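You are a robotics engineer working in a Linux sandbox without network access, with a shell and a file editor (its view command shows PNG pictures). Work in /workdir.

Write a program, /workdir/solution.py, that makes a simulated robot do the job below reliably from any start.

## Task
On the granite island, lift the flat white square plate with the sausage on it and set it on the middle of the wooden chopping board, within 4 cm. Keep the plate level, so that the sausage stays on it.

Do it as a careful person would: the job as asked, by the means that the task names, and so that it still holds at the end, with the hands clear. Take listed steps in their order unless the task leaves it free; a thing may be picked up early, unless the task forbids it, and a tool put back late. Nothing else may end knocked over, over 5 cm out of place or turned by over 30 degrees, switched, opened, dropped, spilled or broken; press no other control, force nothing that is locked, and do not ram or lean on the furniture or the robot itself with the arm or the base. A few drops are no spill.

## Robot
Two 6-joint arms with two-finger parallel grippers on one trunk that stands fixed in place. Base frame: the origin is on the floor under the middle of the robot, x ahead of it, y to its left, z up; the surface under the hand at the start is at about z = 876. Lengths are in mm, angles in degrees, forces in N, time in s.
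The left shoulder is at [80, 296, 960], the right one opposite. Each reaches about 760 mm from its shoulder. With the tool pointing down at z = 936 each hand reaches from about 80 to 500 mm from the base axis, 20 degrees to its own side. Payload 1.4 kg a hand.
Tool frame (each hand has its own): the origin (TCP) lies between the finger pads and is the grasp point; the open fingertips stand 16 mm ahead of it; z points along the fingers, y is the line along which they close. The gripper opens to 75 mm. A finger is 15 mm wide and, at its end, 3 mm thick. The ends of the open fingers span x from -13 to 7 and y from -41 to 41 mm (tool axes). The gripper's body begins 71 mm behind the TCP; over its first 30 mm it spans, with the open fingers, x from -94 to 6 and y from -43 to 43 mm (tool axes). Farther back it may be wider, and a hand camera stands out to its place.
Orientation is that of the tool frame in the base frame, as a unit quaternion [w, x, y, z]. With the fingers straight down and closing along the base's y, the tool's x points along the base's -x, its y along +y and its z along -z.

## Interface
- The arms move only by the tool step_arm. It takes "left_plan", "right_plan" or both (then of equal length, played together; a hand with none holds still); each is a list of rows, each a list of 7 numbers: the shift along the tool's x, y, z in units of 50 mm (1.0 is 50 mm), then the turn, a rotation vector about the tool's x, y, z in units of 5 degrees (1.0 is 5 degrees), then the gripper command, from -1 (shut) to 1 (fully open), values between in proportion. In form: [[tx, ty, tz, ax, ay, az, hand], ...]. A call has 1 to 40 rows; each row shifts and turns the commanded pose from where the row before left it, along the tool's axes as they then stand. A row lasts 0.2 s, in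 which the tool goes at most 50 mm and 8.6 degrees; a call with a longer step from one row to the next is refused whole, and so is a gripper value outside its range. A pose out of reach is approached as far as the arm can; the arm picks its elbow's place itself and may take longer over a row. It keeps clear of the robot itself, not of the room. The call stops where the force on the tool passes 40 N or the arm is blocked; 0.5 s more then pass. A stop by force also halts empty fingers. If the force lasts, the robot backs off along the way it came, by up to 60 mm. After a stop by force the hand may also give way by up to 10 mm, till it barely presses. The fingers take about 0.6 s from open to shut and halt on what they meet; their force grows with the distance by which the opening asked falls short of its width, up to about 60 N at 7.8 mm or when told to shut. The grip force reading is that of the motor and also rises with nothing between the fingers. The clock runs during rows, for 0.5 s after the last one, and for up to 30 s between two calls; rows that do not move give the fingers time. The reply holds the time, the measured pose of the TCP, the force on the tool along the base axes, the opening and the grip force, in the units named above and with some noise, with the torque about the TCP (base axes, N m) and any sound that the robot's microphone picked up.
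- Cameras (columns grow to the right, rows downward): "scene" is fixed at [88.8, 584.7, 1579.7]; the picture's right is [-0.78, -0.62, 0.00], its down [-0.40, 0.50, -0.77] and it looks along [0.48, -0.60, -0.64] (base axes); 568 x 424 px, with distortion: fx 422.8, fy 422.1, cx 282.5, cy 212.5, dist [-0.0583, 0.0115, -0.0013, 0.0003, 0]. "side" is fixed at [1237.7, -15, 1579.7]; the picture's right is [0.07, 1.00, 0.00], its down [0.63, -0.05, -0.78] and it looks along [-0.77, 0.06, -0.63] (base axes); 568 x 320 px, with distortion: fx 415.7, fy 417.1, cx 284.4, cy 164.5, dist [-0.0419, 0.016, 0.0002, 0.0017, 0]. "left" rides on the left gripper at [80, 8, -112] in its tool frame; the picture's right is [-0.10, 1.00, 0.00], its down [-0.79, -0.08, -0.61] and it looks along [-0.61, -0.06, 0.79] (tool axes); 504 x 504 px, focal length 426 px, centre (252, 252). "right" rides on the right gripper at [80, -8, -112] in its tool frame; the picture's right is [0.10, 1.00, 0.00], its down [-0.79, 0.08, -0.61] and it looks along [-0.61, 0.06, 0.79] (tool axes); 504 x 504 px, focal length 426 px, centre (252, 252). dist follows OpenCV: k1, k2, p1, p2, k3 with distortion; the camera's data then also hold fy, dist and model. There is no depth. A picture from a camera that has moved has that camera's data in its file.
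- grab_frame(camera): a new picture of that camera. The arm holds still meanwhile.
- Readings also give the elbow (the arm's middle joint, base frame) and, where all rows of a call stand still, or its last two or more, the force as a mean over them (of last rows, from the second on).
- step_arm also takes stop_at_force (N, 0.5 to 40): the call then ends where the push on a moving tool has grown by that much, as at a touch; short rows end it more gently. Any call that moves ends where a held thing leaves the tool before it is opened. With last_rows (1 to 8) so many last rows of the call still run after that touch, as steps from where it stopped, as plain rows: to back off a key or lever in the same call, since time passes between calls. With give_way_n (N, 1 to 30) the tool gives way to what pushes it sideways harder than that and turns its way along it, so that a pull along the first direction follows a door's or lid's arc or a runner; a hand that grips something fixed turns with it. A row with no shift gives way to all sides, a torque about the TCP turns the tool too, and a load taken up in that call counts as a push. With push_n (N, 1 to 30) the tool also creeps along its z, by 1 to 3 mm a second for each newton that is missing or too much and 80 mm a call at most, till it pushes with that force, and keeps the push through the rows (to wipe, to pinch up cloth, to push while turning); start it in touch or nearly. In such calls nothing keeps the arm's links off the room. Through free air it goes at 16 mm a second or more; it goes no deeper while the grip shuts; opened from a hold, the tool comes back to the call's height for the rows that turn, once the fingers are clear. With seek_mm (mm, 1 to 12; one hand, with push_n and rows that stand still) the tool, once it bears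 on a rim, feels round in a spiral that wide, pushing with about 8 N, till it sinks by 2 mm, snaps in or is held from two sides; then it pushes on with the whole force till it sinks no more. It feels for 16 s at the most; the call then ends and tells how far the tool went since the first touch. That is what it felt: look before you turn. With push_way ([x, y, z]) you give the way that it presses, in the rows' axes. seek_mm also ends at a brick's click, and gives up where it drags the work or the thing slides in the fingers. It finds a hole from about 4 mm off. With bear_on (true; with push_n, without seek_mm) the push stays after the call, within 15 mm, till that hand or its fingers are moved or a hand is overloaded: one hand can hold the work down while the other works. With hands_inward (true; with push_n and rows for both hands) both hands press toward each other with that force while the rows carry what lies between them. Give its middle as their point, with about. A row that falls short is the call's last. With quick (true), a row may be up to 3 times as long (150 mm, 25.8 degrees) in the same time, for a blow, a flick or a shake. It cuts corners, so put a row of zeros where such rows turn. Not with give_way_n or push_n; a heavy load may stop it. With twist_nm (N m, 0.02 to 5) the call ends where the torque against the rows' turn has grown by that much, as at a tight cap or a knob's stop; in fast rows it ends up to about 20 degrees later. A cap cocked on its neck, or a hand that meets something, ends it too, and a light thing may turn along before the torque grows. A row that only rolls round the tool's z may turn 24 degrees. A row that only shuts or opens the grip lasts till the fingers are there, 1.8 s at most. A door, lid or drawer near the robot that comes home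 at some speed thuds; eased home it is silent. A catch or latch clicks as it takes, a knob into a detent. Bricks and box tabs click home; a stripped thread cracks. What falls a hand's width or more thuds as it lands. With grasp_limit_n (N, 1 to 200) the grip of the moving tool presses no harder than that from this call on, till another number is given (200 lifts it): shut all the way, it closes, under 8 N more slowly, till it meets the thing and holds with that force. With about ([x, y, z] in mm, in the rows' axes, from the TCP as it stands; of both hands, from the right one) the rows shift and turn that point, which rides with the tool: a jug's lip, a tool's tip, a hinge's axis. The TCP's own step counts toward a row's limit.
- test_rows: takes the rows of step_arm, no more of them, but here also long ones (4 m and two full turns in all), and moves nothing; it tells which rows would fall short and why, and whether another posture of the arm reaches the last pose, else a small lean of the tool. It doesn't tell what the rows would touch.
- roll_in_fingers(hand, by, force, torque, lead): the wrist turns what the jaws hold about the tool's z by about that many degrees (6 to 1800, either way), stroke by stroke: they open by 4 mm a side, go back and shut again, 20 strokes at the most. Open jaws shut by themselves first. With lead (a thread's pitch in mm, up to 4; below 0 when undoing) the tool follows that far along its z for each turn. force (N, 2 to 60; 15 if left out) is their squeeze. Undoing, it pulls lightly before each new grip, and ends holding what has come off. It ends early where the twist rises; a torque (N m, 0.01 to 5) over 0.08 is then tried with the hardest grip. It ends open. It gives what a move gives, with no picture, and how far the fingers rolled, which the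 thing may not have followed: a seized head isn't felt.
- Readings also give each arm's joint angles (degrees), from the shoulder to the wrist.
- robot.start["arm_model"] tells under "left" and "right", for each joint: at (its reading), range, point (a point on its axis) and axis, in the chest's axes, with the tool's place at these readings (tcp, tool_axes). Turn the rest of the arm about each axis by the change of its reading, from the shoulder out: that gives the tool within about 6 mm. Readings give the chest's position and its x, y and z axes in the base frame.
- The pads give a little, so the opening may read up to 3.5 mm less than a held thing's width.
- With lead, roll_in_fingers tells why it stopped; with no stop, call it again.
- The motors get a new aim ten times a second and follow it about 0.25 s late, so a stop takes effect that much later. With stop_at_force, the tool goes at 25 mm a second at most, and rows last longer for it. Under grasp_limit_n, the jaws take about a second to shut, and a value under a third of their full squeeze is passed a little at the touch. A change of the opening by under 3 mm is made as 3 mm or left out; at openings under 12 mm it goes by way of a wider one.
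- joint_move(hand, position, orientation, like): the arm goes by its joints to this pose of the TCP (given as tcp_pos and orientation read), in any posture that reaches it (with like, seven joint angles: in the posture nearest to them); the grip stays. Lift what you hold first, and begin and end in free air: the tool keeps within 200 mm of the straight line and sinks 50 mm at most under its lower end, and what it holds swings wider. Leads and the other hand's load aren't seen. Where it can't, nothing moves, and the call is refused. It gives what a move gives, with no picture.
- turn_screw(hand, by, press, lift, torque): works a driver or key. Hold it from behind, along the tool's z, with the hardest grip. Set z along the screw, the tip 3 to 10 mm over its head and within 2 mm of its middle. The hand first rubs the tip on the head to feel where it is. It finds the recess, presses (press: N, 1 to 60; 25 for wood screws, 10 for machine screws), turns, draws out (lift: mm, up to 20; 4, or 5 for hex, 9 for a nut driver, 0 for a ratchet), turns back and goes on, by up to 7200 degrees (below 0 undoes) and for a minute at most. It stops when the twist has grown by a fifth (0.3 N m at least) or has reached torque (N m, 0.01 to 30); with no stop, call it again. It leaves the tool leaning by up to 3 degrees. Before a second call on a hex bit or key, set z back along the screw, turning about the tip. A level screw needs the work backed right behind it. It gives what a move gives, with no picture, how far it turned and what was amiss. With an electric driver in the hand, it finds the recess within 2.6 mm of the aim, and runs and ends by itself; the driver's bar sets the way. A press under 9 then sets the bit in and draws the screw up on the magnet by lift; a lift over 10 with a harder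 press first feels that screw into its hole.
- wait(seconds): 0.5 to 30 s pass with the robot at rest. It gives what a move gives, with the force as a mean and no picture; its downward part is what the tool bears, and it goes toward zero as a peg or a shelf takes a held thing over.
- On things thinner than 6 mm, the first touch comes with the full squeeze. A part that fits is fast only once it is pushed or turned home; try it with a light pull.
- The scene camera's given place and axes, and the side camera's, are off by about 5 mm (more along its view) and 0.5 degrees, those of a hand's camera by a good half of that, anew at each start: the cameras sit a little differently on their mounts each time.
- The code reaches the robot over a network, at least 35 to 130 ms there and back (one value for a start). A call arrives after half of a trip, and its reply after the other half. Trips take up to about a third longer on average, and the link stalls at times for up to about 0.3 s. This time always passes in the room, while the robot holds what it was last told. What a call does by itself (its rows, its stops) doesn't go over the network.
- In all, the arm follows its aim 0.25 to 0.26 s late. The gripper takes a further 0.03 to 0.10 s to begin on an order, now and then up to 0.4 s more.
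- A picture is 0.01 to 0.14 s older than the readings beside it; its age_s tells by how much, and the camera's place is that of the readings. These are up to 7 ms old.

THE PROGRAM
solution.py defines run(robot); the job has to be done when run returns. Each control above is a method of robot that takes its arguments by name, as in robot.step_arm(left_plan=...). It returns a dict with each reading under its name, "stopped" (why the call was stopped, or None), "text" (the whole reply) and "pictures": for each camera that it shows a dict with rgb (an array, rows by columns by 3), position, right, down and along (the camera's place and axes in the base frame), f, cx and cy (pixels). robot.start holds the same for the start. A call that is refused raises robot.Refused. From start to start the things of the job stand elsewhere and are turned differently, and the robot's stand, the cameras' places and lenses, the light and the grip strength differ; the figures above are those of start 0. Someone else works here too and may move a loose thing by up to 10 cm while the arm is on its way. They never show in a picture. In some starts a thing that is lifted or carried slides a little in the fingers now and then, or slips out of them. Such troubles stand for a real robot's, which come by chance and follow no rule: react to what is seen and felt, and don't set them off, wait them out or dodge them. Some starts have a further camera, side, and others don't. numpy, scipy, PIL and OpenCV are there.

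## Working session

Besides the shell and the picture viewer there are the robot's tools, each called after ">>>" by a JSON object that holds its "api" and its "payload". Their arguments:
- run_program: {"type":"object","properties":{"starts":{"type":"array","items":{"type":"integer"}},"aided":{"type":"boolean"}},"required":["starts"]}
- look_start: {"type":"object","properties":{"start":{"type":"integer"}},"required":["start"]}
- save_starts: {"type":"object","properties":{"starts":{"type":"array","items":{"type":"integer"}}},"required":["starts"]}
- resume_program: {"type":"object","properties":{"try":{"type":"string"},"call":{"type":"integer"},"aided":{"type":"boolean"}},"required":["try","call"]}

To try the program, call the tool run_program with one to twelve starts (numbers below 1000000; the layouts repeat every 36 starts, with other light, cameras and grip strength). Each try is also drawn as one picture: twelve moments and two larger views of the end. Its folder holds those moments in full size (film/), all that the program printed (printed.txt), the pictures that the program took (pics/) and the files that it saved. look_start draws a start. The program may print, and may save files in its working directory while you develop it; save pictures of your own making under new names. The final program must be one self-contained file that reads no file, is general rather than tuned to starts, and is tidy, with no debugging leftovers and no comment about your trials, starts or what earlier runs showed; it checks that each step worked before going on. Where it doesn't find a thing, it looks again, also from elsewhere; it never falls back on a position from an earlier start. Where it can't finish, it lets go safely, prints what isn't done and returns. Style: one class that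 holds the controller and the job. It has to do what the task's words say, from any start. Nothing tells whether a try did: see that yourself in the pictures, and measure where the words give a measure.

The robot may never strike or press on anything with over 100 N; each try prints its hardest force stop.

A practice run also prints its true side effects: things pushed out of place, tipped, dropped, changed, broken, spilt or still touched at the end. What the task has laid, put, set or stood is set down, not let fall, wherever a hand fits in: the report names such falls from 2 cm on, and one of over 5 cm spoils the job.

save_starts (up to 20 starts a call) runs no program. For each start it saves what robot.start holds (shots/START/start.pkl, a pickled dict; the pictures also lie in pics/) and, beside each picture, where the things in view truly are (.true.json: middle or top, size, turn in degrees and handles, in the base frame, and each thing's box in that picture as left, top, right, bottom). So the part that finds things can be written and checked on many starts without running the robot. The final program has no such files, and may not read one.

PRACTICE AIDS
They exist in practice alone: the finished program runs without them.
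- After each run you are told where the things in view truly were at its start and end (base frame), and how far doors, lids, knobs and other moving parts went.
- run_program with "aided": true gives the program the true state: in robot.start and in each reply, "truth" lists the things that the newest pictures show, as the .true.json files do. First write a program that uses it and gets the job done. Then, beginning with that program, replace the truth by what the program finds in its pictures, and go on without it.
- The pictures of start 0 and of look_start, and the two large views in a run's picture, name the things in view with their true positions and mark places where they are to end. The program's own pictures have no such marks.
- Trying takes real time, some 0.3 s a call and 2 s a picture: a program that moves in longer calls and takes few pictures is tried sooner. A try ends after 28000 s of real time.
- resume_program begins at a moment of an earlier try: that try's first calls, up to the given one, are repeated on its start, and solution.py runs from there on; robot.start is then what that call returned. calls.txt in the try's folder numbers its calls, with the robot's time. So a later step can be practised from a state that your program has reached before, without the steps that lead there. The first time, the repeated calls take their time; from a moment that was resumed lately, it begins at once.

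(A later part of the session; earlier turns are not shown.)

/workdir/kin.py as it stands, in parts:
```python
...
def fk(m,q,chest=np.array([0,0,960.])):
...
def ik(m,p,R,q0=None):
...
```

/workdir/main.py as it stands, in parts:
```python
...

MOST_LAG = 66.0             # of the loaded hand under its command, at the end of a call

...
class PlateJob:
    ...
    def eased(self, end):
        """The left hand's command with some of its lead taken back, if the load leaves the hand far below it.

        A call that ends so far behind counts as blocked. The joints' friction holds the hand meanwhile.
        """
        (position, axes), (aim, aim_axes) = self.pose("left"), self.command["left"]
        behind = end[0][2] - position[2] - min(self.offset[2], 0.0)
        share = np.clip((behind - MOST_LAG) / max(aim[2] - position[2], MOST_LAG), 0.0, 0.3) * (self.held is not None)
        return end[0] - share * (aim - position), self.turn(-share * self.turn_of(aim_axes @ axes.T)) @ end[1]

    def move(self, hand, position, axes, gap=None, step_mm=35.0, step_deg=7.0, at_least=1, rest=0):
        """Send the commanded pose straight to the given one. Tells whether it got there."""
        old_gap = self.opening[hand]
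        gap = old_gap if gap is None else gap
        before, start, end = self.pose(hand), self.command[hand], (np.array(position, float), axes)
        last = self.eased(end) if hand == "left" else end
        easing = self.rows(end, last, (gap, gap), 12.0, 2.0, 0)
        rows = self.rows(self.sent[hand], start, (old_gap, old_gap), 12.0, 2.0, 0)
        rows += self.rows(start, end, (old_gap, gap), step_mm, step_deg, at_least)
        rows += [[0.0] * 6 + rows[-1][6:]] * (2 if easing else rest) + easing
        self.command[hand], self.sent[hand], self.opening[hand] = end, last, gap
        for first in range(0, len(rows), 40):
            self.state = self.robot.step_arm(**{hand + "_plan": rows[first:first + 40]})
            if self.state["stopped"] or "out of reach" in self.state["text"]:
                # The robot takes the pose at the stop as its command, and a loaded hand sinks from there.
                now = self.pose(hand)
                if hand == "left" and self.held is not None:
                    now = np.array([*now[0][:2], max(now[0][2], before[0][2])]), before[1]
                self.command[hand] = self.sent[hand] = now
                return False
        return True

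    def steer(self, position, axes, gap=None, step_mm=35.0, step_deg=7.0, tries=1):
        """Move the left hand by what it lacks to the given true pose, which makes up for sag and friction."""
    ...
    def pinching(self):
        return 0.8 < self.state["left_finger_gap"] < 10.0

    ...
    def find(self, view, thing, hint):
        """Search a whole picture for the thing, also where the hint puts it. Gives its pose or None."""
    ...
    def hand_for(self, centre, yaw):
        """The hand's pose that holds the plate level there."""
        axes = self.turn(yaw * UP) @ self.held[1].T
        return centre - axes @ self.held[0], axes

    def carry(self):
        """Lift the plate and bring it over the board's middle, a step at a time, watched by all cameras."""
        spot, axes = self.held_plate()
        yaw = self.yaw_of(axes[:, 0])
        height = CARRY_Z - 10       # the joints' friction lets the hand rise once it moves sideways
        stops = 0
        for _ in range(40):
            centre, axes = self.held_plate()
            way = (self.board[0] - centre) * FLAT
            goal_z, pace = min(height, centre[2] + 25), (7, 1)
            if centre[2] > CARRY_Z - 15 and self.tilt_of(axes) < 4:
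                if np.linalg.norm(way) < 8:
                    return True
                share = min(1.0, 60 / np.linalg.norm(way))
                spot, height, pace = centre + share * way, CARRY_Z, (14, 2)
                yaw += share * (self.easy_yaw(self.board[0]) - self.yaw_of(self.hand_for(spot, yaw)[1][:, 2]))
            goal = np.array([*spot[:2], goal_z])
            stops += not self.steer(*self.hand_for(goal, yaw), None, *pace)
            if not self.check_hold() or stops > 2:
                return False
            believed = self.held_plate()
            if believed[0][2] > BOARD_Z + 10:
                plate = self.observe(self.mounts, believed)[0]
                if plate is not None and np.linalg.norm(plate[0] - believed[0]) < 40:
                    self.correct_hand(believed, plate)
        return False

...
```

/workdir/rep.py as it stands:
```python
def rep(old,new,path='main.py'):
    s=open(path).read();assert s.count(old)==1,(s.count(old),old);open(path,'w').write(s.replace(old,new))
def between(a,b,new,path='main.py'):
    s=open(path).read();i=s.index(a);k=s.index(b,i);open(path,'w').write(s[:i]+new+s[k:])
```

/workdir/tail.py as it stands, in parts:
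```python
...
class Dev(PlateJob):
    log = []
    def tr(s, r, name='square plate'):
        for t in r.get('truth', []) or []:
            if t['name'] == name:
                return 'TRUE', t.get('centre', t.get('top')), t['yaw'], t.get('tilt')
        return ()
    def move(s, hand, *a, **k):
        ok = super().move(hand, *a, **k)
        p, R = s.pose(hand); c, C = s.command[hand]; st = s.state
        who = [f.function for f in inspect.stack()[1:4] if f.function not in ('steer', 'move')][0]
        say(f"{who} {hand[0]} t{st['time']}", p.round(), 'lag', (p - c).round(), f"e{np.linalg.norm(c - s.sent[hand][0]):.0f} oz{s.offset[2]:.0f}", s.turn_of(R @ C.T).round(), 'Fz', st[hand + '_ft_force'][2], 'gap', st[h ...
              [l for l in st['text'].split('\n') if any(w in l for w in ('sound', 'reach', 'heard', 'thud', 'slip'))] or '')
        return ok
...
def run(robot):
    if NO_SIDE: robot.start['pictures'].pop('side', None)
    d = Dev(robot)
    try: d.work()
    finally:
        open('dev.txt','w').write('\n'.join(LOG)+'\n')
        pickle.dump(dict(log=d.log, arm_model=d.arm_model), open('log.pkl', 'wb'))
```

```bash
cd /workdir && cat jerr.py; cat kin.py; ls runs/016_start40; head -c 1500 runs/016_start40/calls.txt; for s in 45 59 67; do grep -c FAIL runs/016_start$s/dev.txt; done
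```

```text
from kin import *
import re,sys
np.set_printoptions(precision=1,suppress=True,linewidth=200)
for d in sys.argv[1:]:
    L=pickle.load(open(f'runs/{d}/log.pkl','rb'));m=L['arm_model']['left'];St={e['state']['time']:e['state'] for e in L['log']}
    print(d);out=[]
    for l in open(f'runs/{d}/dev.txt'):
        g=re.match(r'(carry|lift) l t([\d.]+) \[(.*?)\] lag \[(.*?)\] \[(.*?)\]',l)
        if not g or float(g[2]) not in St: continue
        s=St[float(g[2])];q=np.array(s['left_joint angles']);p,R,_=fk(m,q)
        lag=np.array(g[4].split(),float);w=np.array(g[5].split(),float)
        qc,e=ik(m,p-lag,Rot.from_rotvec(-np.radians(w)).as_matrix()@R,q)
        out.append(f"{lag} {np.delete(q,2).round()} {np.delete(qc-q,2)} {'FAIL' if 'FAIL' in l else ''}")
        if 'FAIL' in l: break
    print('\n'.join(out[5:7]+out[-4:]))
import numpy as np, pickle
from scipy.spatial.transform import Rotation as Rot
from scipy.optimize import least_squares
def fk(m,q,chest=np.array([0,0,960.])):
    R=np.eye(3);t=np.zeros(3);pts=[]
    for i in range(7):
        a=np.array(m['axis'][i]);p=np.array(m['point'][i])
        pts.append(R@p+t+chest)
        if not a.any(): continue
        r=Rot.from_rotvec(a/np.linalg.norm(a)*np.radians(q[i]-m['at'][i])).as_matrix()
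        t=t+R@(p-r@p);R=R@r
    return R@np.array(m['tcp'])+t+chest, R@np.array(m['tool_axes']).T, np.array(pts)
def ik(m,p,R,q0=None):
    idx=[0,1,3,4,5,6];rg=np.array(m['range'])[idx]
    q=np.array(m['at'] if q0 is None else q0,float)
    def f(x):
        q[idx]=x;pp,RR,_=fk(m,q)
        return np.r_[pp-p,np.degrees(Rot.from_matrix(RR@R.T).as_rotvec())*3]
    r=least_squares(f,np.clip(q[idx],rg[:,0]+.1,rg[:,1]-.1),bounds=(rg[:,0],rg[:,1]))
    q[idx]=r.x
    return q.copy(),np.linalg.norm(r.fun)
def side(yaw,pitch,cam=1):
    y,p=np.radians([yaw,pitch])
    z=np.array([np.cos(y)*np.cos(p),np.sin(y)*np.cos(p),-np.sin(p)])
    x=cam*np.array([-np.sin(y),np.cos(y),0])
    return np.c_[x,np.cross(z,x),z]
if __name__=='__main__':
    np.set_printoptions(precision=0,suppress=True)
    m=pickle.load(open('shots/0/start.pkl','rb'))['arm_model']['left']
    for cam in(-1,1):
      for name,p,yaw in [('a',(430,13,930),0),('b',(430,-87,930),0),('c',(530,-137,930),0),('pre',(370,13,960),0),('B1',(445,321,950),0),('B2',(736,243,950),0),('B3',(670,385,950),0),('B4',(490,228,950),0),('look',(330,150,1100),0)]:
        for pitch in (20,35):
            q,e=ik(m,np.array(p),side(yaw,pitch,cam),[20,20,0,80,0,90,cam*80])
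            print(cam,name,pitch,q,round(e,1),fk(m,q)[2][3:].tolist() and fk(m,q)[2][3:].ravel())
calls.txt
dev.txt
film
film.png
log.pkl
pics
printed.txt
solution.py
1 1.4 s step_arm
2 3.1 s step_arm
3 3.2 s grab_frame
4 4.9 s step_arm
5 9.0 s step_arm
6 9.1 s test_rows
7 9.1 s test_rows
8 11.3 s step_arm
9 11.3 s grab_frame
10 13.3 s step_arm
11 13.3 s grab_frame
12 14.3 s step_arm
13 15.1 s step_arm
14 15.9 s step_arm
15 15.9 s grab_frame
16 17.8 s step_arm
17 18.5 s step_arm
18 18.6 s grab_frame
19 20.8 s step_arm
20 20.8 s grab_frame
21 22.3 s step_arm
22 22.4 s grab_frame
23 23.8 s step_arm
24 23.8 s grab_frame
25 25.1 s step_arm
26 25.2 s grab_frame
27 26.5 s step_arm
28 26.6 s grab_frame
29 26.8 s grab_frame
30 29.2 s step_arm
31 29.2 s grab_frame
32 31.7 s step_arm
33 31.8 s grab_frame
34 32.0 s grab_frame
35 34.3 s step_arm
36 34.4 s grab_frame
37 34.6 s grab_frame
38 37.1 s step_arm
39 37.1 s grab_frame
40 37.3 s grab_frame
41 40.5 s step_arm
42 40.5 s grab_frame
43 40.7 s grab_frame
44 43.8 s step_arm
45 43.9 s grab_frame
46 44.1 s grab_frame
47 47.2 s step_arm
48 47.3 s grab_frame
49 47.5 s grab_frame
50 50.8 s step_arm
51 50.9 s grab_frame
52 51.1 s grab_frame
53 55.1 s step_arm
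54 55.3 s grab_frame
55 55.5 s grab_frame
56 56.8 s step_arm
57 56.9 s grab_frame
58 57.1 s grab_frame
59 58.7 s step_arm
60 58.7 s grab_frame
61 58.9 s grab_frame
62 60.9 s step_arm
63 61.0 s grab_frame
64 61.2 s grab_frame
65 62.8 s step_arm
66 62.8 s grab_frame
67 63.0 s grab_frame
68 65.2 s step_arm
69 65.3 s grab_frame
70 65.5 s grab_frame
71 68.0 s step_arm
72 68.1 s grab_frame
73 68.3 s grab_frame
74 71.6 s step_arm
75 71.7 s grab_frame
76 71.90
0
0
```

```bash
cd /workdir && cat > jerr2.py <<'EOF'
from kin import *
import re,sys
np.set_printoptions(precision=1,suppress=True,linewidth=200)
for d in sys.argv[1:]:
    L=pickle.load(open(f'runs/{d}/log.pkl','rb'));m=L['arm_model']['left'];St={e['state']['time']:e['state'] for e in L['log']}
    print(d);out=[]
    for l in open(f'runs/{d}/dev.txt'):
        g=re.match(r'(carry|lift) l t([\d.]+) \[(.*?)\] lag \[(.*?)\] (?:e(\d+) oz(-?\d+) )?\[(.*?)\]',l)
        if not g or float(g[2]) not in St: continue
        s=St[float(g[2])];q=np.array(s['left_joint angles']);p,R,_=fk(m,q)
        lag=np.array(g[4].split(),float);w=np.array(g[7].split(),float)
        k=1-float(g[5] or 0)/max(np.linalg.norm(lag),1)
        qc,e=ik(m,p-k*lag,Rot.from_rotvec(-k*np.radians(w)).as_matrix()@R,q)
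        out.append(f"{(k*lag).round()} {np.delete(q,2).round()} {np.delete(qc-q,2)} {'FAIL' if 'FAIL' in l else ''}")
    print('\n'.join(out[4:]))
EOF
python3 jerr2.py 016_start40; python3 jerr.py 010_start40 010_start45 009_start0
```

```text
016_start40
[ -5.  -0. -59.] [ 55.  58.  52.  13. 128. -57.] [ 0.3 -3.2 -1.  -5.1  3.9 -1.4] 
[ -4.  -0. -51.] [ 56.  58.  52.  11. 130. -58.] [ 0.1 -2.9 -0.6 -4.5  2.4 -1.9] 
[ -5.  -0. -60.] [ 56.  57.  53.  11. 131. -58.] [ 0.2 -3.4 -0.8 -5.6  3.2 -1.3] 
[ -4.  -1. -53.] [ 56.  57.  53.  10. 131. -58.] [ 0.1 -2.8 -1.5 -3.7  2.6 -0.6] 
[ -7.  -2. -55.] [ 51.  50.  65.   4. 128. -59.] [-0.2 -2.9 -1.4 -4.5  2.6 -1.2] 
[ -8.  -2. -55.] [ 45.  45.  73.  -0. 123. -61.] [-0.2 -2.7 -1.5 -4.8  2.4 -0.8] 
[ -9.  -2. -58.] [ 39.  42.  79.  -5. 119. -65.] [-0.1 -2.7 -1.9 -4.7  2.4 -0.9] 
[ -9.  -2. -61.] [ 33.  41.  82.  -8. 115. -67.] [-0.2 -2.9 -1.6 -5.2  1.7 -1.3] 
[ 0.  0. -8.] [ 26.  41.  83.  -9. 109. -70.] [-0.  -0.9  1.4 -2.8 -0.   0. ] FAIL
[ -4.   0. -20.] [ 26.  41.  82.  -8. 109. -70.] [-0.1 -1.1  0.8 -4.   0.3 -0.9] 
[ -7.  -1. -30.] [ 27.  41.  82.  -8. 110. -71.] [ 0.  -1.   0.1 -5.4  1.6 -1.4] 
[-10.  -2. -41.] [ 21.  43.  80.  -9. 107. -73.] [-0.4 -1.4 -0.7 -5.2  0.1 -1.7] 
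[-11.  -2. -52.] [ 20.  43.  80. -10. 106. -73.] [-0.5 -2.  -0.5 -7.  -0.1 -1.4] 
[-11.  -1. -55.] [ 20.  43.  79. -10. 106. -74.] [-0.3 -2.2 -0.3 -7.6  0.2 -1.8] 
[ -9.   0. -54.] [ 20.  44.  79. -10. 107. -74.] [-0.2 -2.3 -0.6 -6.5  0.4 -1.7] 
[ -9.   0. -55.] [ 14.  46.  73.  -8. 102. -75.] [-0.1 -1.9 -0.8 -6.8  0.4 -1.6] 
[  0.   0. -11.] [ 12.  49.  70.  -6.  99. -77.] [-0.1 -1.2  1.2 -2.1 -0.3  0.5] FAIL
[ -3.   1. -23.] [ 12.  48.  70.  -6.  99. -77.] [-0.  -1.2 -0.5 -1.3 -0.1  0.3] 
[ -7.   1. -34.] [ 12.  48.  69.  -4.  99. -77.] [-0.  -1.2 -1.4 -2.5 -0.  -0. ] 
[ -8.   0. -44.] [ 12.  49.  69.  -5.  99. -77.] [-0.1 -1.7 -0.9 -4.5  0.  -0.5] 
[ 0.  0. -4.] [ 12.  49.  69.  -6.  99. -77.] [-0.  -0.3 -0.5  0.7 -0.  -0. ] FAIL
010_start40
[ -4.   0. -58.] [ 56.  57.  53.   9. 130. -58.] [ 0.4 -2.1 -2.5 -4.6  4.3 -1.8] 
[ -8.  -2. -63.] [ 51.  52.  64.   4. 128. -59.] [-0.3 -3.5 -1.5 -4.8  2.2 -1. ] 
[ -7.  -2. -66.] [ 45.  47.  68.   2. 124. -62.] [-0.1 -3.3 -2.1 -4.7  2.6 -1.4] 
[-10.  -2. -68.] [ 38.  44.  75.  -3. 120. -64.] [-0.2 -3.  -1.4 -7.4  2.5 -1.8] 
[ -9.  -2. -73.] [ 32.  42.  79.  -7. 114. -68.] [ 0.  -3.2 -1.4 -7.6  2.7 -1.8] 
[ -9.  -2. -73.] [ 26.  42.  80.  -7. 109. -71.] [ 0.  -3.6 -1.1 -7.1  2.3 -0.5] FAIL
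010_start45
[ -2.   0. -49.] [ 56.  58.  51.   9. 133. -63.] [ 0.2 -3.4  1.2 -6.8  2.  -2.2] 
[-10.  -3. -61.] [ 52.  47.  73.   2. 128. -64.] [-0.4 -3.8  0.1 -7.3  2.6 -2.1] 
[ -9.  -3. -63.] [ 40.  31.  98. -12. 120. -69.] [-0.2 -3.3 -0.5 -8.3  2.6 -2.2] 
[-11.  -2. -64.] [ 34.  26. 106. -17. 116. -73.] [-0.5 -3.2 -1.3 -7.   1.2 -2.2] 
[-12.  -2. -68.] [ 27.  22. 112. -21. 110. -76.] [-0.4 -3.2 -1.7 -7.   1.3 -2.1] 
[-12.  -2. -68.] [ 20.  21. 115. -20. 104. -78.] [-0.4 -3.6 -1.5 -6.4  0.9 -0.7] FAIL
009_start0
[-11.   5. -82.] [ 51.  51.  63.   8. 116. -66.] [ 0.3 -3.3 -2.7 -6.7  3.5 -2.3] 
[-11.  -0. -70.] [ 48.  43.  74.   2. 118. -66.] [-0.1 -3.3 -1.7 -6.4  2.8 -1.9] 
[-12.   3. -63.] [ 39.  32.  96.  -8. 117. -66.] [-0.1 -3.1 -0.9 -8.   1.8 -2.1] 
[-13.   2. -62.] [ 34.  27. 103. -11. 115. -67.] [-0.1 -2.9 -1.4 -7.   1.7 -1.9] 
[-14.  -1. -60.] [ 29.  23. 109. -12. 113. -68.] [-0.4 -2.9 -1.4 -6.7  1.4 -1.9] 
[-14.   1. -60.] [ 24.  20. 113. -14. 112. -68.] [ 0.1 -2.6 -1.1 -7.9  2.  -2.1] 
```

```bash
cd /workdir && cat > exp_base.py <<'EOF'
import numpy as np
from scipy.spatial.transform import Rotation as Rot
np.set_printoptions(precision=1, suppress=True, linewidth=200)
class X:
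    def __init__(s, robot, lag, rlag):
        s.r = robot; s.st = robot.start
        p, R = s.pose(); s.c = p - np.array(lag, float); s.C = Rot.from_rotvec(-np.radians(rlag)).as_matrix() @ R
    def pose(s):
        w, x, y, z = s.st['left_orientation']; return np.array(s.st['left_tcp_pos'], float), Rot.from_quat([x, y, z, w]).as_matrix()
    def go(s, *segs, **k):
        rows = []
        for d, w, n in segs:
            for i in range(n):
                rows.append([*(np.array(d) / n @ s.C / 50), *(np.array(w) / n @ s.C / 5), -1])
                s.c = s.c + np.array(d) / n; s.C = Rot.from_rotvec(np.radians(w) / n).as_matrix() @ s.C
        s.st = s.r.step_arm(left_plan=np.array(rows).tolist(), **k); p, R = s.pose()
        t = [x for x in s.st.get('truth') or [] if x['name'] == 'square plate']
        print(p.round(), (p - s.c).round(), np.degrees(Rot.from_matrix(R @ s.C.T).as_rotvec()), np.array(s.st['left_ft_force']), (t[0]['centre'][2], t[0].get('tilt')) if t else '', 'BLOCK' if s.st['stopped'] else '')
        return not s.st['stopped']
Z = (0, 0, 0)
EOF
cat exp_base.py > solution.py; cat >> solution.py <<'EOF'
def run(robot):
    x = X(robot, np.array([-12, -3, -86]) * .71, np.array([5, 12, -2]) * .71)
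    for i in range(12):
        if not x.go(((0, 0, 5), Z, 1)): break
EOF
```

```text
(no output)
```

>>> {"api": "resume_program", "payload": {"try": "016_start40", "call": 50, "aided": true}}

```text
start 40: the program ran to its end; ended at 53 s after 2 calls; force stops 0; side effects: plate is still touched; picture: runs/017_start40/film.png
truly, at the start (base frame, mm): square plate middle [628.0, -137.0, 925.0], turned 90.0 degrees; board top [836.0, 243.0, 936.0], turned 82.0 degrees; onion middle [553.0, -324.0, 947.0], turned 109.0 degrees; spice dish middle [317.0, 410.0, 930.0], turned 90.0 degrees; bay leaf middle [342.0, 437.0, 935.0], turned 48.0 degrees; bay leaf middle [306.0, 445.0, 936.0], turned 108.0 degrees; onion middle [617.0, -380.0, 952.0], turned 89.0 degrees; smoked sausage middle [626.0, -138.0, 934.0]; tomato middle [707.0, -298.0, 948.0]; utensil crock middle [440.0, 520.0, 994.0], turned 90.0 degrees; square bowl middle [625.0, -531.0, 945.0], turned 84.0 degrees; vegetable cupboard drawer middle [695.0, -117.0, 758.0], slid to 0.0 (shut 0.0, open 370.0); tomato middle [775.0, -410.0, 947.0]
truly, at the end (base frame, mm): square plate middle [732.0, 68.0, 949.0], turned 94.0 degrees; board top [836.0, 243.0, 936.0], turned 82.0 degrees; smoked sausage middle [742.0, 63.0, 957.0]; vegetable cupboard drawer middle [695.0, -117.0, 758.0], slid to 0.0 (shut 0.0, open 370.0); wooden board middle [836.0, 243.0, 925.0], turned 82.0 degrees; onion middle [553.0, -324.0, 947.0], turned 109.0 degrees; tomato middle [707.0, -298.0, 948.0]; onion middle [617.0, -380.0, 952.0], turned 89.0 degrees; square bowl middle [625.0, -531.0, 945.0], turned 84.0 degrees; small potato middle [955.0, -254.0, 935.0], turned 89.0 degrees
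truly, parts that move: vegetable cupboard drawer slides from 0 (shut) to 370 (open) mm: 0 at the start, 0 to 0 on the way, 0 at the end
[632.  57. 975.] [-10.  -1. -68.] [ 4.   9.3 -1.3] [-0.9  0.7 -7.9] (951.0, 2) 
[630.  56. 969.] [-12.  -1. -80.] [ 4.6 10.5 -1.6] [-1.2 -0.4 -1.4] (949.0, 2) BLOCK
```

```bash
cd /workdir && cat exp_base.py > solution.py; cat >> solution.py <<'EOF'
def run(robot):
    x = X(robot, np.array([-12, -3, -86]) * .71, np.array([5, 12, -2]) * .71)
    x.go(((0, 0, 3), (-1, -3, 0), 2))
    for i in range(12):
        if not x.go(((0, 0, 3), Z, 1)): break
EOF
```

```text
(no output)
```

>>> {"api": "resume_program", "payload": {"try": "016_start40", "call": 50, "aided": true}}

```text
start 40: the program ran to its end; ended at 62 s after 13 calls; force stops 0; side effects: plate is still touched; picture: runs/018_start40/film.png
truly, at the start (base frame, mm): square plate middle [628.0, -137.0, 925.0], turned 90.0 degrees; board top [836.0, 243.0, 936.0], turned 82.0 degrees; onion middle [553.0, -324.0, 947.0], turned 109.0 degrees; spice dish middle [317.0, 410.0, 930.0], turned 90.0 degrees; bay leaf middle [342.0, 437.0, 935.0], turned 48.0 degrees; bay leaf middle [306.0, 445.0, 936.0], turned 108.0 degrees; onion middle [617.0, -380.0, 952.0], turned 89.0 degrees; smoked sausage middle [626.0, -138.0, 934.0]; tomato middle [707.0, -298.0, 948.0]; utensil crock middle [440.0, 520.0, 994.0], turned 90.0 degrees; square bowl middle [625.0, -531.0, 945.0], turned 84.0 degrees; vegetable cupboard drawer middle [695.0, -117.0, 758.0], slid to 0.0 (shut 0.0, open 370.0); tomato middle [775.0, -410.0, 947.0]
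truly, at the end (base frame, mm): square plate middle [732.0, 66.0, 951.0], turned 93.0 degrees; board top [836.0, 243.0, 936.0], turned 82.0 degrees; smoked sausage middle [742.0, 61.0, 959.0]; vegetable cupboard drawer middle [695.0, -117.0, 758.0], slid to 0.0 (shut 0.0, open 370.0); wooden board middle [836.0, 243.0, 925.0], turned 82.0 degrees; onion middle [553.0, -324.0, 947.0], turned 109.0 degrees; tomato middle [707.0, -298.0, 948.0]; onion middle [617.0, -380.0, 952.0], turned 89.0 degrees; square bowl middle [625.0, -531.0, 945.0], turned 84.0 degrees; small potato middle [955.0, -254.0, 935.0], turned 89.0 degrees
truly, parts that move: vegetable cupboard drawer slides from 0 (shut) to 370 (open) mm: 0 at the start, 0 to 0 on the way, 0 at the end
[630.  56. 964.] [-12.  -2. -77.] [ 5.6 11.6 -2.1] [-0.8  0.8 -0.1] (947.0, 0) BLOCK
[630.  56. 964.] [-12.  -2. -80.] [ 5.6 11.7 -2.2] [-4.8  1.9 -2. ] (947.0, 0) 
[630.  56. 965.] [-12.  -2. -82.] [ 5.7 11.7 -2.1] [-4.3  2.9 -2.8] (947.0, 0) 
[630.  56. 965.] [-12.  -2. -85.] [ 5.6 12.1 -2.1] [-8.   4.7 -2.3] (948.0, 0) 
[630.  56. 966.] [-11.  -2. -87.] [ 5.6 12.4 -2.1] [-6.8  4.7 -3.1] (948.0, 1) 
[630.  56. 968.] [-12.  -2. -88.] [ 5.8 12.7 -2.1] [ 2.1 -0.6 -4. ] (948.0, 1) 
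[630.  56. 968.] [-12.  -2. -91.] [ 5.9 12.8 -2.1] [-4.2  2.4 -2.6] (949.0, 1) 
[630.  55. 969.] [-12.  -3. -93.] [ 6.  13.3 -2.2] [-6.4  4.8 -2.7] (949.0, 2) 
[630.  54. 970.] [-12.  -3. -95.] [ 6.2 13.7 -2.2] [-8.3  5.7 -3.2] (949.0, 2) 
[630.  56. 972.] [-11.  -2. -97.] [ 6.3 13.9 -2.1] [-3.8  3.8 -5.1] (950.0, 2) 
[630.  55. 972.] [-12.  -2. -99.] [ 6.4 14.4 -2.1] [-5.6  3.  -3.5] (950.0, 3) 
[630.  55. 973.] [ -12.   -3. -101.] [ 6.6 14.6 -2.2] [-5.1  2.7 -3.3] (951.0, 3) 
[630.  55. 975.] [ -12.   -2. -102.] [ 6.7 14.9 -2.2] [-4.5  3.6 -4.5] (951.0, 4)
```

```bash
cd /workdir && cat exp_base.py > solution.py; cat >> solution.py <<'EOF'
def run(robot):
    x = X(robot, np.array([-12, -3, -86]) * .71, np.array([5, 12, -2]) * .71)
    x.go(((3, 1, 45), (-1.5, -3.5, .6), 3), (Z, Z, 5), ((0, 0, -15), Z, 1))
    for i in range(12):
        if not x.go(((0, 0, 3), Z, 1)): break
EOF
```

```text
(no output)
```

>>> {"api": "resume_program", "payload": {"try": "016_start40", "call": 50, "aided": true}}

```text
start 40: the program ran to its end; ended at 54 s after 2 calls; force stops 0; side effects: plate is still touched; picture: runs/019_start40/film.png
truly, at the start (base frame, mm): square plate middle [628.0, -137.0, 925.0], turned 90.0 degrees; board top [836.0, 243.0, 936.0], turned 82.0 degrees; onion middle [553.0, -324.0, 947.0], turned 109.0 degrees; spice dish middle [317.0, 410.0, 930.0], turned 90.0 degrees; bay leaf middle [342.0, 437.0, 935.0], turned 48.0 degrees; bay leaf middle [306.0, 445.0, 936.0], turned 108.0 degrees; onion middle [617.0, -380.0, 952.0], turned 89.0 degrees; smoked sausage middle [626.0, -138.0, 934.0]; tomato middle [707.0, -298.0, 948.0]; utensil crock middle [440.0, 520.0, 994.0], turned 90.0 degrees; square bowl middle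 [625.0, -531.0, 945.0], turned 84.0 degrees; vegetable cupboard drawer middle [695.0, -117.0, 758.0], slid to 0.0 (shut 0.0, open 370.0); tomato middle [775.0, -410.0, 947.0]
truly, at the end (base frame, mm): square plate middle [731.0, 62.0, 951.0], turned 92.0 degrees; board top [836.0, 243.0, 936.0], turned 82.0 degrees; smoked sausage middle [740.0, 58.0, 959.0]; vegetable cupboard drawer middle [695.0, -117.0, 758.0], slid to 0.0 (shut 0.0, open 370.0); wooden board middle [836.0, 243.0, 925.0], turned 82.0 degrees; onion middle [553.0, -324.0, 947.0], turned 109.0 degrees; tomato middle [707.0, -298.0, 948.0]; onion middle [617.0, -380.0, 952.0], turned 89.0 degrees; square bowl middle [625.0, -531.0, 945.0], turned 84.0 degrees; small potato middle [955.0, -254.0, 935.0], turned 89.0 degrees
truly, parts that move: vegetable cupboard drawer slides from 0 (shut) to 370 (open) mm: 0 at the start, 0 to 0 on the way, 0 at the end
[ 638.   54. 1008.] [ -6.  -5. -60.] [ 3.9  9.2 -2.1] [ 9.1 -6.2 -2.7] (989.0, 3) 
[629.  53. 974.] [-16.  -6. -97.] [ 6.1 15.3 -3.6] [-1.  -1.  -1.4] (951.0, 3) BLOCK
```

```bash
cd /workdir && cat > ferr.py <<'EOF'
import pickle,re,sys,glob,numpy as np
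np.set_printoptions(precision=1,suppress=True,linewidth=200)
out=[]
for d in sorted(glob.glob('runs/009*')+glob.glob('runs/010*')+glob.glob('runs/016*')):
    L=pickle.load(open(f'{d}/log.pkl','rb'));St={e['state']['time']:e['state'] for e in L['log']}
    prev=None
    for l in open(f'{d}/dev.txt'):
        g=re.match(r'(carry|lift) l t([\d.]+) \[(.*?)\] lag \[(.*?)\] (?:e(\d+) oz(-?\d+) )?\[(.*?)\]',l)
        if 'FAIL' in l and '010' in d: break
        if not g or float(g[2]) not in St or 'FAIL' in l: continue
        s=St[float(g[2])];lag=np.array(g[4].split(),float);n=np.linalg.norm(lag)-float(g[5] or 0)
        p=np.array(s['left_tcp_pos']);F=np.array(s['left_ft_force'])
        if n>55: out.append((round(n),round(np.linalg.norm(F),1),d[5:],g[2],F,(p-prev).round() if prev is not None else None))
        prev=p
for o in sorted(out,key=lambda o:-o[0])[:60]: print(*o)
EOF
python3 ferr.py
```

```text
83 8.0 009_start0 31.8 [-0.9 -0.5 -7.9] [ 2. -3. 10.]
80 6.8 009_start0 30.1 [ 2.4 -3.1 -5.5] [ 3. -1. 12.]
74 8.9 010_start40 43.3 [ 6.8 -3.6 -4.4] [29. 52. -2.]
72 7.2 009_start0 28.0 [-1.1  1.  -7. ] [-1. -1.  2.]
71 10.5 009_start0 33.9 [ 5.9 -7.1 -5.1] [ 6. 48. 16.]
71 9.3 010_start45 34.9 [-0.8  1.5 -9.1] [12.  8. 12.]
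69 12.8 010_start40 41.0 [ 8.5 -7.3 -6.1] [25. 53. -2.]
69 8.7 010_start45 44.5 [ 5.6 -3.3 -5.8] [ 8. 59. -3.]
68 7.2 010_start40 36.5 [-0.8  0.8 -7.1] [ 6.  6. 10.]
66 6.9 009_start0 36.0 [ 2.7 -3.7 -5.2] [ 5. 56. -8.]
66 6.4 010_start40 38.8 [ 0.3 -0.8 -6.3] [28. 51.  5.]
65 6.7 010_start45 42.1 [ 3.9 -4.7 -2.7] [ 7. 59.  3.]
64 10.4 009_start0 38.0 [ 6.7 -5.9 -5.4] [ 3. 55.  0.]
64 11.6 010_start40 34.5 [ 5.4 -9.  -4.9] [24. 48. -3.]
64 7.2 010_start41 39.6 [-6.4 -0.5 -3.2] [24. 49. -4.]
64 4.9 010_start44 50.1 [-2.5 -0.7 -4.2] [22. 32. -2.]
64 9.0 010_start45 39.7 [ 5.3 -5.2 -5. ] [  6.  59. -11.]
64 8.0 016_start59 45.1 [ 4.8 -3.4 -5.4] [ 8. 58. -4.]
64 6.2 016_start67 50.0 [-0.2  1.  -6.1] [10. 49. -2.]
63 9.2 009_start0 40.1 [ 5.2 -5.2 -5.6] [ 2. 55.  1.]
63 6.8 010_start41 42.0 [-5.8 -0.1 -3.5] [28. 50.  6.]
63 8.7 016_start45 46.1 [ 3.9 -4.1 -6.6] [10. 61. -8.]
63 10.4 016_start67 44.4 [ 7.2 -5.2 -5.4] [ 8. 60. -7.]
63 6.3 016_start67 47.2 [ 2.1 -1.5 -5.7] [ 8. 57. -2.]
62 5.8 009_start0 42.2 [-0.7  1.5 -5.6] [ 2. 51.  2.]
62 6.4 009_start0 44.2 [ 1.9 -1.8 -5.8] [ 1. 48. -3.]
62 6.0 010_start44 47.9 [-4.5  0.1 -3.9] [34. 47.  5.]
62 16.5 010_start45 32.6 [  8.7 -12.9  -5.4] [  0.  56. -21.]
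62 5.4 016_start40 50.8 [ 1.3 -0.8 -5.2] [28. 51. -0.]
62 5.5 016_start59 48.0 [ 3.2 -2.1 -4. ] [ 9. 59. -2.]
61 6.2 010_start43 46.8 [-4.8 -0.2 -3.9] [13. 12. -1.]
61 9.6 010_start44 45.3 [-8.6  1.6 -4. ] [34. 48. -6.]
61 12.2 010_start45 37.4 [ 7.1 -8.8 -4.5] [10. 55. 18.]
61 7.6 010_start46 44.2 [-6.  -0.5 -4.6] [13. 22.  1.]
60 12.3 010_start45 28.3 [-5.4  8.7 -6.8] [ 2. -4.  7.]
60 8.9 016_start40 34.3 [ 4.6 -6.8 -3.5] [-4. -1. -3.]
60 6.7 016_start45 49.4 [ 4.4 -3.8 -3.3] [ 5. 59. -3.]
60 5.7 016_start45 52.8 [ 2.4 -1.4 -5. ] [19. 51.  5.]
60 11.4 016_start59 42.4 [ 7.8 -6.9 -4.7] [ 5. 61. -2.]
60 9.3 016_start67 42.3 [ 5.4 -6.  -4.7] [10. 61. -1.]
59 4.7 010_start42 39.9 [ 1.5 -1.4 -4.2] [22. 54.  4.]
59 7.7 010_start43 44.9 [-6.6  0.1 -3.9] [17. 55.  4.]
59 7.6 010_start47 38.3 [ 4.9 -3.1 -4.9] [10. 35.  1.]
59 9.9 016_start40 29.2 [ 5.8 -6.9 -4.1] [-3. -2.  1.]
59 4.5 016_start40 47.2 [ 1.9 -1.6 -3.7] [28. 52. -2.]
58 3.5 010_start40 30.3 [-0.6  0.4 -3.4] [-1. -5.  9.]
58 6.6 010_start40 32.2 [-1.6  3.4 -5.4] [ 3. -1.  8.]
58 9.3 010_start41 37.3 [-7.8  0.5 -5. ] [19. 53.  0.]
58 6.7 010_start42 41.8 [-5.5  0.2 -3.9] [16. 30.  5.]
58 6.1 010_start46 42.5 [-3.6 -0.7 -4.9] [10. 54. -2.]
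58 7.8 016_start59 34.2 [ 3.3 -5.1 -4.9] [-1. 56.  1.]
58 5.3 016_start67 27.6 [-0.2  1.2 -5.2] [ 1. -2.  6.]
57 10.9 016_start67 25.4 [ 5.5 -7.7 -5.4] [-1. -1.  0.]
57 13.5 016_start67 30.5 [  7.1 -10.2  -5.3] [-3. -2.  2.]
56 5.7 010_start42 37.6 [ 0.4 -0.3 -5.7] [23. 53. -1.]
56 8.5 010_start43 42.4 [ 5.3 -3.8 -5.5] [19. 56. -4.]
56 6.7 010_start44 40.2 [ 3.7 -3.4 -4.4] [30. 50. -0.]
56 9.1 010_start44 42.8 [-7.9  3.7 -2.7] [28. 48.  5.]
56 7.1 016_start40 40.5 [ 2.8 -4.8 -4.4] [24. 49. -0.]
56 4.9 016_start40 43.8 [ 1.1 -1.  -4.7] [27. 51.  7.]
```

```bash
cd /workdir && python3 - <<'EOF'
from rep import *
rep('''        behind = end[0][2] - position[2] - min(self.offset[2], 0.0)
        share = np.clip((behind - MOST_LAG) / max(aim[2] - position[2], MOST_LAG), 0.0, 0.3) * (self.held is not None)
''','''        lead = aim[2] - position[2]
        behind = (lead + end[0][2] - position[2]) / 2
        share = np.clip((behind - MOST_LAG) / max(lead, MOST_LAG), 0.0, 0.3) * (self.held is not None)
''')
rep('MOST_LAG = 66.0 ','MOST_LAG = 52.0 ')
between('''                now = self.pose(hand)
                if hand == "left" and self.held''','''                return False
        return True

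    def steer''','''                now = self.command[hand] = self.sent[hand] = self.pose(hand)
                if hand == "left" and self.held is not None and self.pinching():
                    position = np.array([*now[0][:2], max(now[0][2], before[0][2])])
                    self.sent[hand] = position, before[1]
                    self.command[hand] = position + start[0] - before[0], start[1]
''')
rep('''            stops += not self.steer(*self.hand_for(goal, yaw), None, *pace)
''','''            if not self.steer(*self.hand_for(goal, yaw), None, *pace):
                stops += 1
                self.move("left", *self.command["left"])        # takes up the load again
''')
rep('stops > 2','stops > 4')
rep('''        p, R = s.pose(hand); c, C = s.command[hand]; st = s.state
''','''        p, R = s.pose(hand); c, C = s.command[hand]; st = s.state
        s.moves.append(dict(hand=hand, ok=ok, command=s.command[hand], sent=s.sent[hand], held=s.held, offset=s.offset, state={k: v for k, v in st.items() if k != 'pictures'}))
''','tail.py')
rep('''    log = []
''','''    log = []; moves = []
''','tail.py')
rep('dict(log=d.log, ','dict(log=d.log, moves=d.moves, ','tail.py')
EOF
cat main.py tail.py > solution.py
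cat > summ.py <<'EOF'
import sys,glob,re,pickle,numpy as np
for d in sorted(glob.glob(f'runs/{sys.argv[1]}_*'),key=lambda d:int(d.split('start')[1])):
    try: t=open(d+'/dev.txt').read().split('\n')
    except: print(d,'no log'); continue
    zs=[];tl=[];ph='';fl=[]
    for l in t:
        if l[:1].isalpha(): ph=l.split()[0]
        g=re.search(r'left plate.*TRUE \[(.*?)\] (\S+) (\S+)',l)
        if g and ph=='carry': zs.append(round(float(g[1].split(',')[2]))-925);tl.append(g[3])
        if 'FAIL' in l or "['" in l: fl.append(l[:14]+l[l.find('gap'):][:110])
    tools=[np.array(g.split(),float) for l in t for g in re.findall(r'tool \[(.*?)\] d',l)]
    print(d[5:],'picks',sum(l.startswith('grip') for l in t),'unseen',sum('UNSEEN' in l for l in t),'notfound',sum('NOT FOUND' in l for l in t),'slide',np.ptp(tools,axis=0) if tools else '','z',*zs,'tilt',''.join(str(x) if len(str(x))==1 else f'({x})' for x in tl))
    for f in fl: print('     ',f)
EOF
```

```text
(no output)
```

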